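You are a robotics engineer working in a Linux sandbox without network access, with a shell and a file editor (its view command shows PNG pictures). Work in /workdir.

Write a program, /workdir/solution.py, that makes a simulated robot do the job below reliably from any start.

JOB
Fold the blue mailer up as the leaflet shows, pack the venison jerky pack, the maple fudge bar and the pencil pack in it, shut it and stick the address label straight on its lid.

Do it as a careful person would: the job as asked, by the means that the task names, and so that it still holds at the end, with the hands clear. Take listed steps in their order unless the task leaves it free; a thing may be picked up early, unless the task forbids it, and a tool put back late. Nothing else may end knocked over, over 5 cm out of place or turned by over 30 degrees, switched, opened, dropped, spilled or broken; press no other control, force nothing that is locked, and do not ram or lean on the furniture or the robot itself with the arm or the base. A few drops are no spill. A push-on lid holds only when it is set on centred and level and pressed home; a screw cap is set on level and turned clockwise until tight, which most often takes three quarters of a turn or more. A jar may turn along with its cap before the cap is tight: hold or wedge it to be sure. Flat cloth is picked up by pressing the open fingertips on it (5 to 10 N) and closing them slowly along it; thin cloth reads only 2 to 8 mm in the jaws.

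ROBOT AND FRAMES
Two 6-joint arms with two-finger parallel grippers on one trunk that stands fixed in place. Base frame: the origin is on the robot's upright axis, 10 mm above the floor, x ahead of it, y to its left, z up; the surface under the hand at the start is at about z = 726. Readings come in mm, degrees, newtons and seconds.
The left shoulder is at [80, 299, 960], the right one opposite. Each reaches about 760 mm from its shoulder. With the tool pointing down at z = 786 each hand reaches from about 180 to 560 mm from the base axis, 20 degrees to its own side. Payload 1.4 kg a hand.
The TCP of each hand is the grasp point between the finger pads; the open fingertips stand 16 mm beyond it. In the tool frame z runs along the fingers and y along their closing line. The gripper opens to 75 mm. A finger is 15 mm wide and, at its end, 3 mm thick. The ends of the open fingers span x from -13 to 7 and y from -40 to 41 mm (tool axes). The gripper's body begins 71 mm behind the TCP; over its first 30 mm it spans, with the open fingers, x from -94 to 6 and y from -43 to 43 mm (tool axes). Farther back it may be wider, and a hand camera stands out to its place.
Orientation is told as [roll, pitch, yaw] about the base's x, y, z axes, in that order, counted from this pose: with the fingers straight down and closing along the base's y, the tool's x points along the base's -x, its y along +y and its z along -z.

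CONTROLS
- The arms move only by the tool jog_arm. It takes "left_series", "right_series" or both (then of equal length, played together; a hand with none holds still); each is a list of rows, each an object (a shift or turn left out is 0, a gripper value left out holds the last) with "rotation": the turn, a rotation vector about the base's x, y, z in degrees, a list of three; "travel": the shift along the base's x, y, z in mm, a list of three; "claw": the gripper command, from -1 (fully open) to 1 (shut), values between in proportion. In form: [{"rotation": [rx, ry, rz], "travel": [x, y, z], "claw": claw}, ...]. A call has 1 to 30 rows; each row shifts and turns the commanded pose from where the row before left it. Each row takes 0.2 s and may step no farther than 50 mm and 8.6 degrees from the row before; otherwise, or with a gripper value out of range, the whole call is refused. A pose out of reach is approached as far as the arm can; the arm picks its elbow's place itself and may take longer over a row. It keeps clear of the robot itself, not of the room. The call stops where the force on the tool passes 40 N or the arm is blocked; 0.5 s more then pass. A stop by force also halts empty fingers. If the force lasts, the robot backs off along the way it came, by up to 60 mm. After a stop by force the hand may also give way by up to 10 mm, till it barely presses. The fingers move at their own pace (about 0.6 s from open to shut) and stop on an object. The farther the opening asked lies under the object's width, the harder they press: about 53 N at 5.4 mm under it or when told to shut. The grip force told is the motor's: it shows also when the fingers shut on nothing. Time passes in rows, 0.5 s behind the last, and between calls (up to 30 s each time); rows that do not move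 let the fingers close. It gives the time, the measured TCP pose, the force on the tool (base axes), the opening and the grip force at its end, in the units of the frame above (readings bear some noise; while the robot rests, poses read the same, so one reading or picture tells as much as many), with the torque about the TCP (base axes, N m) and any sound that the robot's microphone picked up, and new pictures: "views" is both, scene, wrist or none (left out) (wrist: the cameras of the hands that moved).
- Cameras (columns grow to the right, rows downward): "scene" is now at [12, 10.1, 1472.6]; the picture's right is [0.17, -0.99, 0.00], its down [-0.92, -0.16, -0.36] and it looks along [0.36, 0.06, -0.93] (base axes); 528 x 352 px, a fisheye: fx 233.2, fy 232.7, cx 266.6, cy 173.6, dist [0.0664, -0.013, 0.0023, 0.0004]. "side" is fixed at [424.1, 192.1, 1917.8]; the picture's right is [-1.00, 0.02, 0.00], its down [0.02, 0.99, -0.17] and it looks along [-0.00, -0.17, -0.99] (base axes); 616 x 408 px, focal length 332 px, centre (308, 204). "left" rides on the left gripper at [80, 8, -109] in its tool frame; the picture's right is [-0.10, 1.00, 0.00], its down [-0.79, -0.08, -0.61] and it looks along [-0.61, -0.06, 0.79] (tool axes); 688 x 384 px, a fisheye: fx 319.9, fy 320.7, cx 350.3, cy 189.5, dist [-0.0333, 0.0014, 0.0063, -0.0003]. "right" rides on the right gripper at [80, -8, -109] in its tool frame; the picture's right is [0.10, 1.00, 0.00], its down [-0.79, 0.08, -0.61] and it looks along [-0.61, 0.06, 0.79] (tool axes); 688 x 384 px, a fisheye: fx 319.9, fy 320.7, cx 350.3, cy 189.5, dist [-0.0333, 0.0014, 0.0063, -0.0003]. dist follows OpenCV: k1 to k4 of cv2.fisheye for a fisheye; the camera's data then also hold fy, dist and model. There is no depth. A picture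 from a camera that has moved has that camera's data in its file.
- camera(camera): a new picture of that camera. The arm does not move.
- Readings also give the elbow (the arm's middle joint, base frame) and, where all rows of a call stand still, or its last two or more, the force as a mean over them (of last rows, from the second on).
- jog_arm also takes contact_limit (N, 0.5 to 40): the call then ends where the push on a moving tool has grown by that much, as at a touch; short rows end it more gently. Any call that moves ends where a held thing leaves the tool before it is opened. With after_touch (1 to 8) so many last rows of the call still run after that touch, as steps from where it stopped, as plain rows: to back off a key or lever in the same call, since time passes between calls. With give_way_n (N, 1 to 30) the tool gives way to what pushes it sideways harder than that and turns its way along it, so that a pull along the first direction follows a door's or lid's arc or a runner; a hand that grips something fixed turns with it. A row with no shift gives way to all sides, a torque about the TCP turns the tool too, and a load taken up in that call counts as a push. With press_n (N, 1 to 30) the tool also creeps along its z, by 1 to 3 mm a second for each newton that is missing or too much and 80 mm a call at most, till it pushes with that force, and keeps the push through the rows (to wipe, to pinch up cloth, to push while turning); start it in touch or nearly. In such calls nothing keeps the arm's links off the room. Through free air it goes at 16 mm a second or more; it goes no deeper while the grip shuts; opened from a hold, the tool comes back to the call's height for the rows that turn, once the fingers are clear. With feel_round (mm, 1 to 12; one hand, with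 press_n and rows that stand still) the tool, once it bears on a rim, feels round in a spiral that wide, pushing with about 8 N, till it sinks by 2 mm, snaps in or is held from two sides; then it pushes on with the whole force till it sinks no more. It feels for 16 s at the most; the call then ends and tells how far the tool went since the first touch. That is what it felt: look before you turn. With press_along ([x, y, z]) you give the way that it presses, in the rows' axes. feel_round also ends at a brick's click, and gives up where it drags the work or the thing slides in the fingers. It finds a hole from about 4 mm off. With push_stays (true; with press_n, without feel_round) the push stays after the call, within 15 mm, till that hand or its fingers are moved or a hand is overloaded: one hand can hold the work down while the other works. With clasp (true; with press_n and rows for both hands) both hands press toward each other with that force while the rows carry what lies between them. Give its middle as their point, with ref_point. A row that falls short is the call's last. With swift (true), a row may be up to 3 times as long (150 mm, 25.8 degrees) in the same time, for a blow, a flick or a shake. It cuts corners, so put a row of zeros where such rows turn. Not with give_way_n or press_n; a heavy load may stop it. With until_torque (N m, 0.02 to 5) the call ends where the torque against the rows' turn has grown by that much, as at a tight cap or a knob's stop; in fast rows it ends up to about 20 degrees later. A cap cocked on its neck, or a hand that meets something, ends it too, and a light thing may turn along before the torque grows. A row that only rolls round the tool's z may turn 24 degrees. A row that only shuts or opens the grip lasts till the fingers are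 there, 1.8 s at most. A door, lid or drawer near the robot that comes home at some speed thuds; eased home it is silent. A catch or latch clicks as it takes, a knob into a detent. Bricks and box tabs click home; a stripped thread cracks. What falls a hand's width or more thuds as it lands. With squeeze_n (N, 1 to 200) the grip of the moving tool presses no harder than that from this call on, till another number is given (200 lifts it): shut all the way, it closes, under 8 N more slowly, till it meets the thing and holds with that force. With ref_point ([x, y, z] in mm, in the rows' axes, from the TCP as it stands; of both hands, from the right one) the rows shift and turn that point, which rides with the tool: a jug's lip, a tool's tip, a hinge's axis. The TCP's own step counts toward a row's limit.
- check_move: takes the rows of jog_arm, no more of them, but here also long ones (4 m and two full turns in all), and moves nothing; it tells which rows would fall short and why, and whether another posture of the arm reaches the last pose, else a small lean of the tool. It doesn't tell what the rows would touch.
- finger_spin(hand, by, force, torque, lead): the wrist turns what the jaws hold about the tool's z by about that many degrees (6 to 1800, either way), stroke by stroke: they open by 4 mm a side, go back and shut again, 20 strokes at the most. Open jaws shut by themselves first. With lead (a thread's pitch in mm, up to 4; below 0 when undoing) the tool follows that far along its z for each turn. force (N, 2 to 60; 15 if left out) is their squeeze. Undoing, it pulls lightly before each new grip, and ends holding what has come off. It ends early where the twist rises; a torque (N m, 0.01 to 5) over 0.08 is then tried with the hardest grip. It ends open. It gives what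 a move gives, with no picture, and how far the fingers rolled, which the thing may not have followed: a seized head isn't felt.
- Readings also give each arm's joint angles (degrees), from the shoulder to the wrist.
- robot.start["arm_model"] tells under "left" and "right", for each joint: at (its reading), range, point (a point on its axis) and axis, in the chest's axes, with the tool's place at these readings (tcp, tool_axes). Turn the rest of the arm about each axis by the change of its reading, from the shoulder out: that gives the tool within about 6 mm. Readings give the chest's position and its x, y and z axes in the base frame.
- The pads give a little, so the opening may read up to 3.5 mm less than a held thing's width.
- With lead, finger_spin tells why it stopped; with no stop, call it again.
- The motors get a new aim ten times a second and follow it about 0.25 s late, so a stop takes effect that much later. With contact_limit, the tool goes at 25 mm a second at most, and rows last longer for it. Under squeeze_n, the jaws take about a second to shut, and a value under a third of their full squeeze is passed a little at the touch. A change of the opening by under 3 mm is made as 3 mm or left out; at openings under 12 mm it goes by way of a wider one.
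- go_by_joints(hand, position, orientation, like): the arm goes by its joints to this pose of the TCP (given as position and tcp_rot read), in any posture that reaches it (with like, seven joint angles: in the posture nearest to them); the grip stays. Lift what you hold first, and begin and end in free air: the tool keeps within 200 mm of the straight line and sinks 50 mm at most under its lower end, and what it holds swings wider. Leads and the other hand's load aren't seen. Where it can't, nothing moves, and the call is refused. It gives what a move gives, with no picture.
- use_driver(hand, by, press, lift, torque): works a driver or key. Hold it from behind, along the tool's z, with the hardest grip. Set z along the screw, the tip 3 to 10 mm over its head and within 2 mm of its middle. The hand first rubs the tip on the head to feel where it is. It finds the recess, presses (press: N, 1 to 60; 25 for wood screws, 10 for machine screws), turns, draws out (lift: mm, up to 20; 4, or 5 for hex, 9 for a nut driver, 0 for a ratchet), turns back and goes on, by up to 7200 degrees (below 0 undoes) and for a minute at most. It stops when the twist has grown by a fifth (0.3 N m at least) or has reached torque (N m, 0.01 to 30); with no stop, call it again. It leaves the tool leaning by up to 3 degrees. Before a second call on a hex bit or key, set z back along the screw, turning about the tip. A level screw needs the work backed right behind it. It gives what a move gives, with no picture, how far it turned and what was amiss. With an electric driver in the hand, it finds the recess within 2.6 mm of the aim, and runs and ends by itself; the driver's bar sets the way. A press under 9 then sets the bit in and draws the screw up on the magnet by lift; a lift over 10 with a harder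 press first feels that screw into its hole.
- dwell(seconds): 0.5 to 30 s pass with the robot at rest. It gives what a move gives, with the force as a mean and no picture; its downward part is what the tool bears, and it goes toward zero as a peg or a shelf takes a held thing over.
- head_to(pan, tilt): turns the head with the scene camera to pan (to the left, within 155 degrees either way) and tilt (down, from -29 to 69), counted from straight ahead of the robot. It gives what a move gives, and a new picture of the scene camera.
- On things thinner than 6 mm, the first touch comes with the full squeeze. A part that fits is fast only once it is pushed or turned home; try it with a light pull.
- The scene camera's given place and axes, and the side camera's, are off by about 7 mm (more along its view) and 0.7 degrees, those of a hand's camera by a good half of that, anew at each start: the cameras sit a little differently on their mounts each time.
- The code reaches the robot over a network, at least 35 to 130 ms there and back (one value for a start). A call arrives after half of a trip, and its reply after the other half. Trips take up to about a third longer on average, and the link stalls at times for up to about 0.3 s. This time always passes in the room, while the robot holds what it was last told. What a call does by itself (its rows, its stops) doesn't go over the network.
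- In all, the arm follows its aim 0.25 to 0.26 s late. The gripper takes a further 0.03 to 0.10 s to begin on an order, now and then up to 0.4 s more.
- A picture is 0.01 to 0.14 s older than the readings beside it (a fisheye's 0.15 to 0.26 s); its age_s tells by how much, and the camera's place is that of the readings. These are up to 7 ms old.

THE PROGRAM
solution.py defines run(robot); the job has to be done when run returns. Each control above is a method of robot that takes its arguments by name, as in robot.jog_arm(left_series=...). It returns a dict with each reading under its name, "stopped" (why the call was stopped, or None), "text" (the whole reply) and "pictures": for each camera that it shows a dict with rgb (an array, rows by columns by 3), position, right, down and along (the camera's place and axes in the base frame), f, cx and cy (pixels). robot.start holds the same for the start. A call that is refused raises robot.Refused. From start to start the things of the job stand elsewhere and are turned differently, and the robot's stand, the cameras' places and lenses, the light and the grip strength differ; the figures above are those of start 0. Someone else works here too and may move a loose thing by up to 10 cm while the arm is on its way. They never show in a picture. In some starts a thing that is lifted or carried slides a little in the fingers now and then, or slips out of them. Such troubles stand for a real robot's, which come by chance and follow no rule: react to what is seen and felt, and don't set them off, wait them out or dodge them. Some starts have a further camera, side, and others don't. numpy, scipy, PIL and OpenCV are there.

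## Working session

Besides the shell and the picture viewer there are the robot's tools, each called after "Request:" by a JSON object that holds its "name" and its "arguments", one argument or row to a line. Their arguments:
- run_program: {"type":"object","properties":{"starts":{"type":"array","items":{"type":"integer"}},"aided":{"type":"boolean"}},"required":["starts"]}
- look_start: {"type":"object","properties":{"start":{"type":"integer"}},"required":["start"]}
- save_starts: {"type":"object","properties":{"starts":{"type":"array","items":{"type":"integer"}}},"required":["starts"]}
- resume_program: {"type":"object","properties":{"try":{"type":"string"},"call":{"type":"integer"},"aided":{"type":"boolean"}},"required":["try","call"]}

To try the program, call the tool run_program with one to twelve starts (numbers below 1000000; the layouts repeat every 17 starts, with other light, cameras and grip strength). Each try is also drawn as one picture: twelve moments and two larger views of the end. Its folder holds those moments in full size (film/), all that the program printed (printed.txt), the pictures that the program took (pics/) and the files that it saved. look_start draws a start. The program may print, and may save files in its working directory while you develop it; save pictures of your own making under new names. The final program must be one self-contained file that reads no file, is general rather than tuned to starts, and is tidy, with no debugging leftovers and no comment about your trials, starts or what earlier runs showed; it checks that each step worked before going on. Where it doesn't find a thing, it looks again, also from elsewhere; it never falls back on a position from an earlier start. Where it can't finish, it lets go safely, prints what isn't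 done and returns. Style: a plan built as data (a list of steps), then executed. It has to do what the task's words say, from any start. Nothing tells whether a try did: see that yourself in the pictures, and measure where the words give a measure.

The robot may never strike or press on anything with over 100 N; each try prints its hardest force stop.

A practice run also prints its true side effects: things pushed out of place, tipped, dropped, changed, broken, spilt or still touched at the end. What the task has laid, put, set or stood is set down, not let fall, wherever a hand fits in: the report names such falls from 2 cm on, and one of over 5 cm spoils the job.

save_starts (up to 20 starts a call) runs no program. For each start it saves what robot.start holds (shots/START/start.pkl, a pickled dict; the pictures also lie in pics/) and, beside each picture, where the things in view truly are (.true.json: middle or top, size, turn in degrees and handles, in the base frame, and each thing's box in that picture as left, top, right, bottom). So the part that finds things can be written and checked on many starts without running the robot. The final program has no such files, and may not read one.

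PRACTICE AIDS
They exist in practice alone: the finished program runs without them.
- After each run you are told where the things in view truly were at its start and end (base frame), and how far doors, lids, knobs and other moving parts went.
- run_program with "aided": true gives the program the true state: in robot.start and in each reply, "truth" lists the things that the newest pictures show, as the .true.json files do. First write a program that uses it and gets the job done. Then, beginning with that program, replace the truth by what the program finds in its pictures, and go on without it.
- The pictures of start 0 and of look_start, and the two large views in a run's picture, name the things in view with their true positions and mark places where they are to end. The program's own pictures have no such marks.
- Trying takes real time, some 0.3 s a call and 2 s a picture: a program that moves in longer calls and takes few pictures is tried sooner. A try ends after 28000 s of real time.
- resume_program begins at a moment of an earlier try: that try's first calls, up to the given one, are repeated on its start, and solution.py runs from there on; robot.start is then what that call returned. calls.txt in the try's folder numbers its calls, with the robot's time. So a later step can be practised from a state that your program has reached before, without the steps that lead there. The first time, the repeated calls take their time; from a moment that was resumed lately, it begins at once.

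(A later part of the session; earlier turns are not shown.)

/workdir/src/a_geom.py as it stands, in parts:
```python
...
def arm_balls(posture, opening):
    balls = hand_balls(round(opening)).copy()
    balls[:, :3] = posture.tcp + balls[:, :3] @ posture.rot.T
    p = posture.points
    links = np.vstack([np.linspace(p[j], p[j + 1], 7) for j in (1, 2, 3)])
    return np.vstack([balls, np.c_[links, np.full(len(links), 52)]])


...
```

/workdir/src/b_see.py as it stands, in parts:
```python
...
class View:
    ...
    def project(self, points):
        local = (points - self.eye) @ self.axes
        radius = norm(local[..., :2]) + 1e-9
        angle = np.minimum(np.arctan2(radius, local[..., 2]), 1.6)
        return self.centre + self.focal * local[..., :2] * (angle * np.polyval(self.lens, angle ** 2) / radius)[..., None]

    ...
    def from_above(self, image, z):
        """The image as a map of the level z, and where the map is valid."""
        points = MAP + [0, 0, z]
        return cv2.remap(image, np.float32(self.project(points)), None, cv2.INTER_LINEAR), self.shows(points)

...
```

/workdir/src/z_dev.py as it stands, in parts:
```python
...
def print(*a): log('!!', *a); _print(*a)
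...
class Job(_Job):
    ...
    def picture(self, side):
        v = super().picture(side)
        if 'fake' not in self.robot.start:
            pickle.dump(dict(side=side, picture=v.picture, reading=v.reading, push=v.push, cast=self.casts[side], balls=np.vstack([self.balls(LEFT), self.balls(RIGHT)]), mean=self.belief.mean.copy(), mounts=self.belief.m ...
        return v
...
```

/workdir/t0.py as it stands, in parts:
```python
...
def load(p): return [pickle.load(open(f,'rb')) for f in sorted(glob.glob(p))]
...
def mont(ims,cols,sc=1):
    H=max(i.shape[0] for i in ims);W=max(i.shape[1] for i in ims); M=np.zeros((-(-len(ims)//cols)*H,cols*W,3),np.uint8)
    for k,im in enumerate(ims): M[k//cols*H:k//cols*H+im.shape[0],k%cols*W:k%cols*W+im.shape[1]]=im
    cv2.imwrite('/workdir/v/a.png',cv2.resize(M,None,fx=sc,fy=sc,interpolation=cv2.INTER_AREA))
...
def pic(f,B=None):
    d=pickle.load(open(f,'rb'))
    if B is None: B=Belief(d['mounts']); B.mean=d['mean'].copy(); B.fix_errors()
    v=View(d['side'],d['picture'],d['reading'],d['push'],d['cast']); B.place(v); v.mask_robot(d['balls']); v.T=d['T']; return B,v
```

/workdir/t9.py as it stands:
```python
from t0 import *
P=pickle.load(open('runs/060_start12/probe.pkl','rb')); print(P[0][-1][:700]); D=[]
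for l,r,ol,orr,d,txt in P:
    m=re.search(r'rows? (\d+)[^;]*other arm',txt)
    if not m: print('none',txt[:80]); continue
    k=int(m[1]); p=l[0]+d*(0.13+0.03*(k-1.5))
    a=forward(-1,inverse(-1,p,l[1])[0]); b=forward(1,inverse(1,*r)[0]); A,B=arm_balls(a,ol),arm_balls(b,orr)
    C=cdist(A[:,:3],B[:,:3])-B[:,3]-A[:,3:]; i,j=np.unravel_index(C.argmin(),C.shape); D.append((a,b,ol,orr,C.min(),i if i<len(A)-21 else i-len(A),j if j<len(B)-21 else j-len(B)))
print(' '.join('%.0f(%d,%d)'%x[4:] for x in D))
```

```bash
cd /workdir; cat >> t9.py <<'EOF'
print()
o=[]
for a,b,ol,orr,c,i,j in D:
    A,B=arm_balls(a,75),arm_balls(b,75); C=cdist(A[:,:3],B[:,:3])-B[:,3]-A[:,3:]
    if c>5: print('%.0f'%c,'%.0f'%C.min(),round(ol),round(orr),(b.tcp+b.rot@[-44,0,-110]-a.tcp-a.rot@[-44,0,-110])@a.rot,(a.tcp+a.rot@[-44,0,-110]-b.tcp-b.rot@[-44,0,-110])@b.rot)
EOF
python3 t9.py | tail -22
```

```text
none every row is in reach
none every row is in reach
-23(31,49) -27(29,51) -18(29,52) -15(31,56) -26(31,56) -24(14,58) -29(29,51) -25(25,56) -16(10,54) -27(29,44) -1(0,54) -14(0,-1) 8(0,1) 3(0,54) -32(0,-1) -2(0,0) -1(0,-1) -4(20,54) 0(0,54) 1(0,0) -25(12,57) -20(31,2) -26(31,54) -32(-1,0) -22(3,0) -9(26,0) -17(14,54) -27(29,1) -36(3,0) -39(3,0) -18(14,54) -21(31,54) -12(25,58) -24(31,54) -12(31,-1) -12(31,56) -19(25,54) 17(30,-9) -18(52,54) -7(-1,0) -18(23,38) -18(0,0) -11(17,54) -23(15,54) -13(29,54) -17(18,54) -18(10,53) -12(11,58) 2(27,0) -12(25,54) -2(29,38) -14(31,54) -9(31,47) -4(27,0) -8(24,42) -12(29,47) 5(27,0) -17(31,0) -9(3,0) -7(3,0) -26(23,0) -24(23,0) -22(25,0) -8(30,54) -6(-1,0) -1(31,54) -0(31,56) 2(29,58) 10(25,54) -5(31,56) -11(31,58) 0(31,54) -1(30,47) 10(31,54) -3(30,54) 1(31,-1) -16(3,0) -31(-1,0) -25(10,54) -30(-1,0) -24(0,-1) 27(27,54) 11(27,58) 27(27,54) 46(27,54) 24(27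,54) 33(27,54) 28(27,-1) 15(-1,58) 13(27,54) 17(25,54) -0(31,42) 7(31,48) 7(31,54) 1(30,54) -1(30,54) -0(31,54) -8(31,47) -2(57,47) -6(31,47) -27(0,3) -17(20,52) -24(0,26) -27(0,3) -27(0,3) -27(0,3) -29(0,53) -38(0,-1) -22(0,26) -39(0,-2) -5(0,0) -33(0,3) -38(0,-2) 9(0,0) -6(0,1) -21(0,2) -8(0,0) -23(0,0) -32(0,-1) -4(0,-1)

8 -4 60 0 [100.44 -89.22 -22.54] [  4.11 131.9   33.81]
17 -7 0 0 [-69.63  26.84 154.64] [113.29  95.77 -86.47]
5 1 60 60 [-94.65 -99.14 -26.03] [120.14  66.86  23.68]
10 0 0 60 [-101.84  -69.88   58.05] [ 70.77 112.77 -30.02]
10 -21 0 60 [-75.46 -85.07  53.17] [ 41.39 116.55 -21.46]
27 -13 0 0 [  28.52 -121.67   35.07] [ 12.63 127.43 -21.17]
11 -26 0 0 [ 85.31 -83.29 -18.48] [-42.62 104.74  42.06]
27 -9 0 0 [  15.47 -130.9   -21.73] [ 39.11 123.81  31.43]
46 14 0 0 [   4.89 -149.02   20.19] [ 47.19 142.46 -10.81]
24 -9 0 0 [  19.95 -130.68   -6.81] [ 32.02 127.17  17.98]
33 -0 0 0 [  15.56 -139.63    0.7 ] [ 37.85 134.92  10.12]
28 -9 0 0 [  24.34 -122.     51.18] [ 13.37 128.41 -37.78]
15 -21 0 0 [ 74.91 -92.5  -40.29] [-25.46 106.7   61.3 ]
13 -27 0 0 [  48.18 -102.89  -25.97] [ -0.17 108.82  41.72]
17 13 60 60 [-127.66   -9.59   44.88] [ 29.27 129.54 -27.64]
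7 -2 60 60 [-122.68  -31.43  -13.9 ] [  3.25 123.93  29.35]
7 -1 60 60 [-120.89  -35.72   -8.44] [ -1.02 124.11  23.59]
9 -3 0 60 [  85.36 -119.77   19.27] [ 49.55 137.15 -27.15]
```

```bash
cd /workdir; ls runs/060_start12/film runs/059*/film | head -40; python3 -c "
import cv2,glob
f=sorted(glob.glob('runs/060_start12/film/*')); print(cv2.imread(f[0]).shape)"
```

```text
runs/059_start0/film:
00_101s.png
01_107s.png
02_113s.png
03_120s.png
04_127s.png
05_134s.png
06_142s.png
07_150s.png
08_160s.png
09_170s.png
10_181s.png
11_190s.png

runs/060_start12/film:
00_0s.png
01_22s.png
02_34s.png
03_52s.png
04_70s.png
05_95s.png
06_109s.png
07_133s.png
08_159s.png
09_190s.png
10_212s.png
11_237s.png
(400, 640, 3)
```

View /workdir/runs/060_start12/film.png

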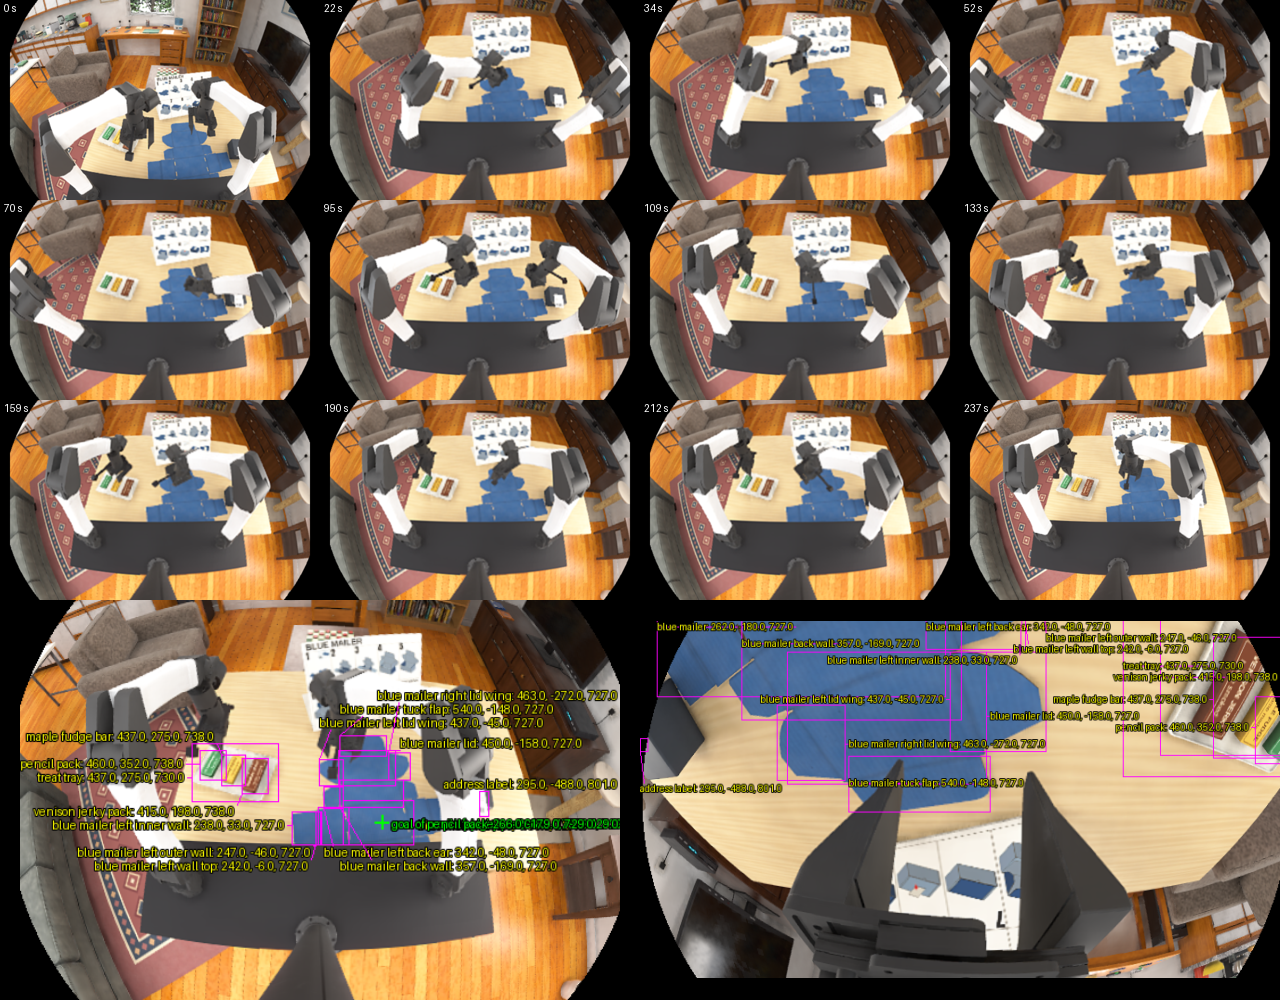

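```bash
cd /workdir; cat > t9b.py <<'EOF'
from t0 import *
ims=[]
for f in sorted(glob.glob('runs/057_start12/p*_s.pkl'))[3:4]+sorted(glob.glob('runs/057_start0/p*_s.pkl'))[3:6]:
    B,v=pic(f); d=pickle.load(open(f,'rb')); sc=5
    im=cv2.resize(np.uint8(255*(v.picture['rgb'][:,:,::-1]/255)**0.6),None,fx=sc,fy=sc,interpolation=cv2.INTER_CUBIC)
    for q in v.project(d['balls'][:,:3]): cv2.circle(im,tuple(np.int32((q+.5)*sc)),2,(0,0,255),-1)
    c=np.int32(v.project(d['balls'][[3,83],:3]).mean(0)*sc); ims.append(im[c[1]-200:c[1]+250,c[0]-620:c[0]+620])
mont(ims[:2],1)
EOF
python3 t9b.py
```

```text
(no output)
```

View /workdir/v/a.png

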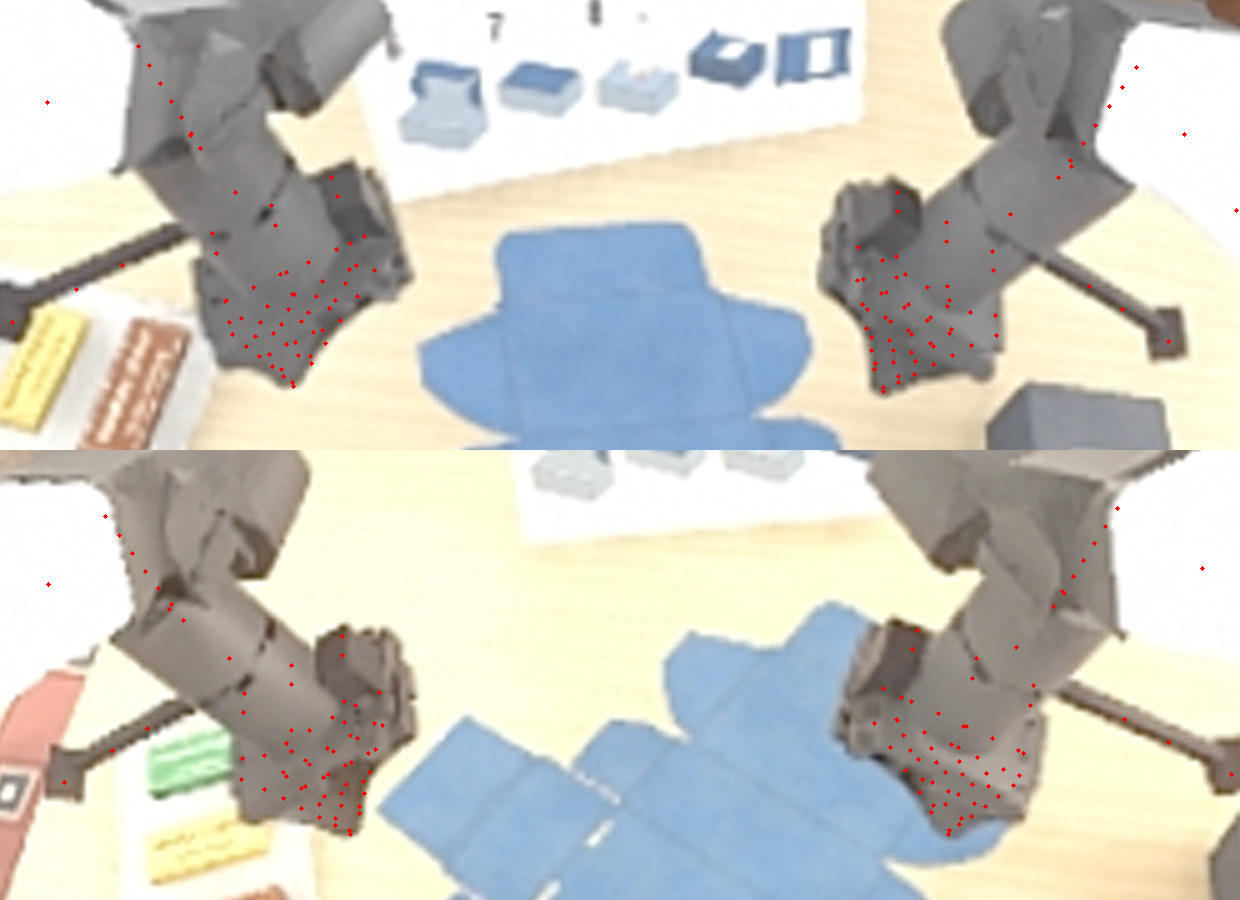

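```bash
cd /workdir; cat > clut.py <<'EOF'
"""clut.py RUN_N...: clutter map over the last calibration overview"""
from t0 import *
ims=[]
for r in sys.argv[2:]:
    d='runs/'+r.replace('_','_start'); S,Bs,A,P=pickle.load(open(sorted(glob.glob(d+'/state_01*'))[0],'rb'))
    fs=[f for f in sorted(glob.glob(d+'/p*_s.pkl')) if int(f.split('/')[-1][1:-6])<S['n']-4]
    B,v=pic(fs[-1]); rgb,sh=v.from_above(v.rgb,B.table); im=cv2.resize(np.uint8(rgb[:,:,::-1]*(0.5+0.5*sh[...,None])),None,fx=2,fy=2)
    px=lambda p:(int((p[1]+720)/2),int((p[0]-100)/2))
    for p in S['clutter']: cv2.circle(im,px(p),1,(0,0,255) if p[2]<B.table+30 else (255,0,255),-1)
    cv2.polylines(im,[np.int32([px(p) for p in S['table'].reshape(-1,2)])],True,(0,255,0)); im=im[::-1,::-1].copy(); cv2.putText(im,r,(4,24),0,.8,(0,255,255),2); ims.append(im)
mont(ims,2 if len(ims)<5 else 3,float(sys.argv[1]))
EOF
python3 clut.py 0.9 057_0 057_12
```

```text
(no output)
```

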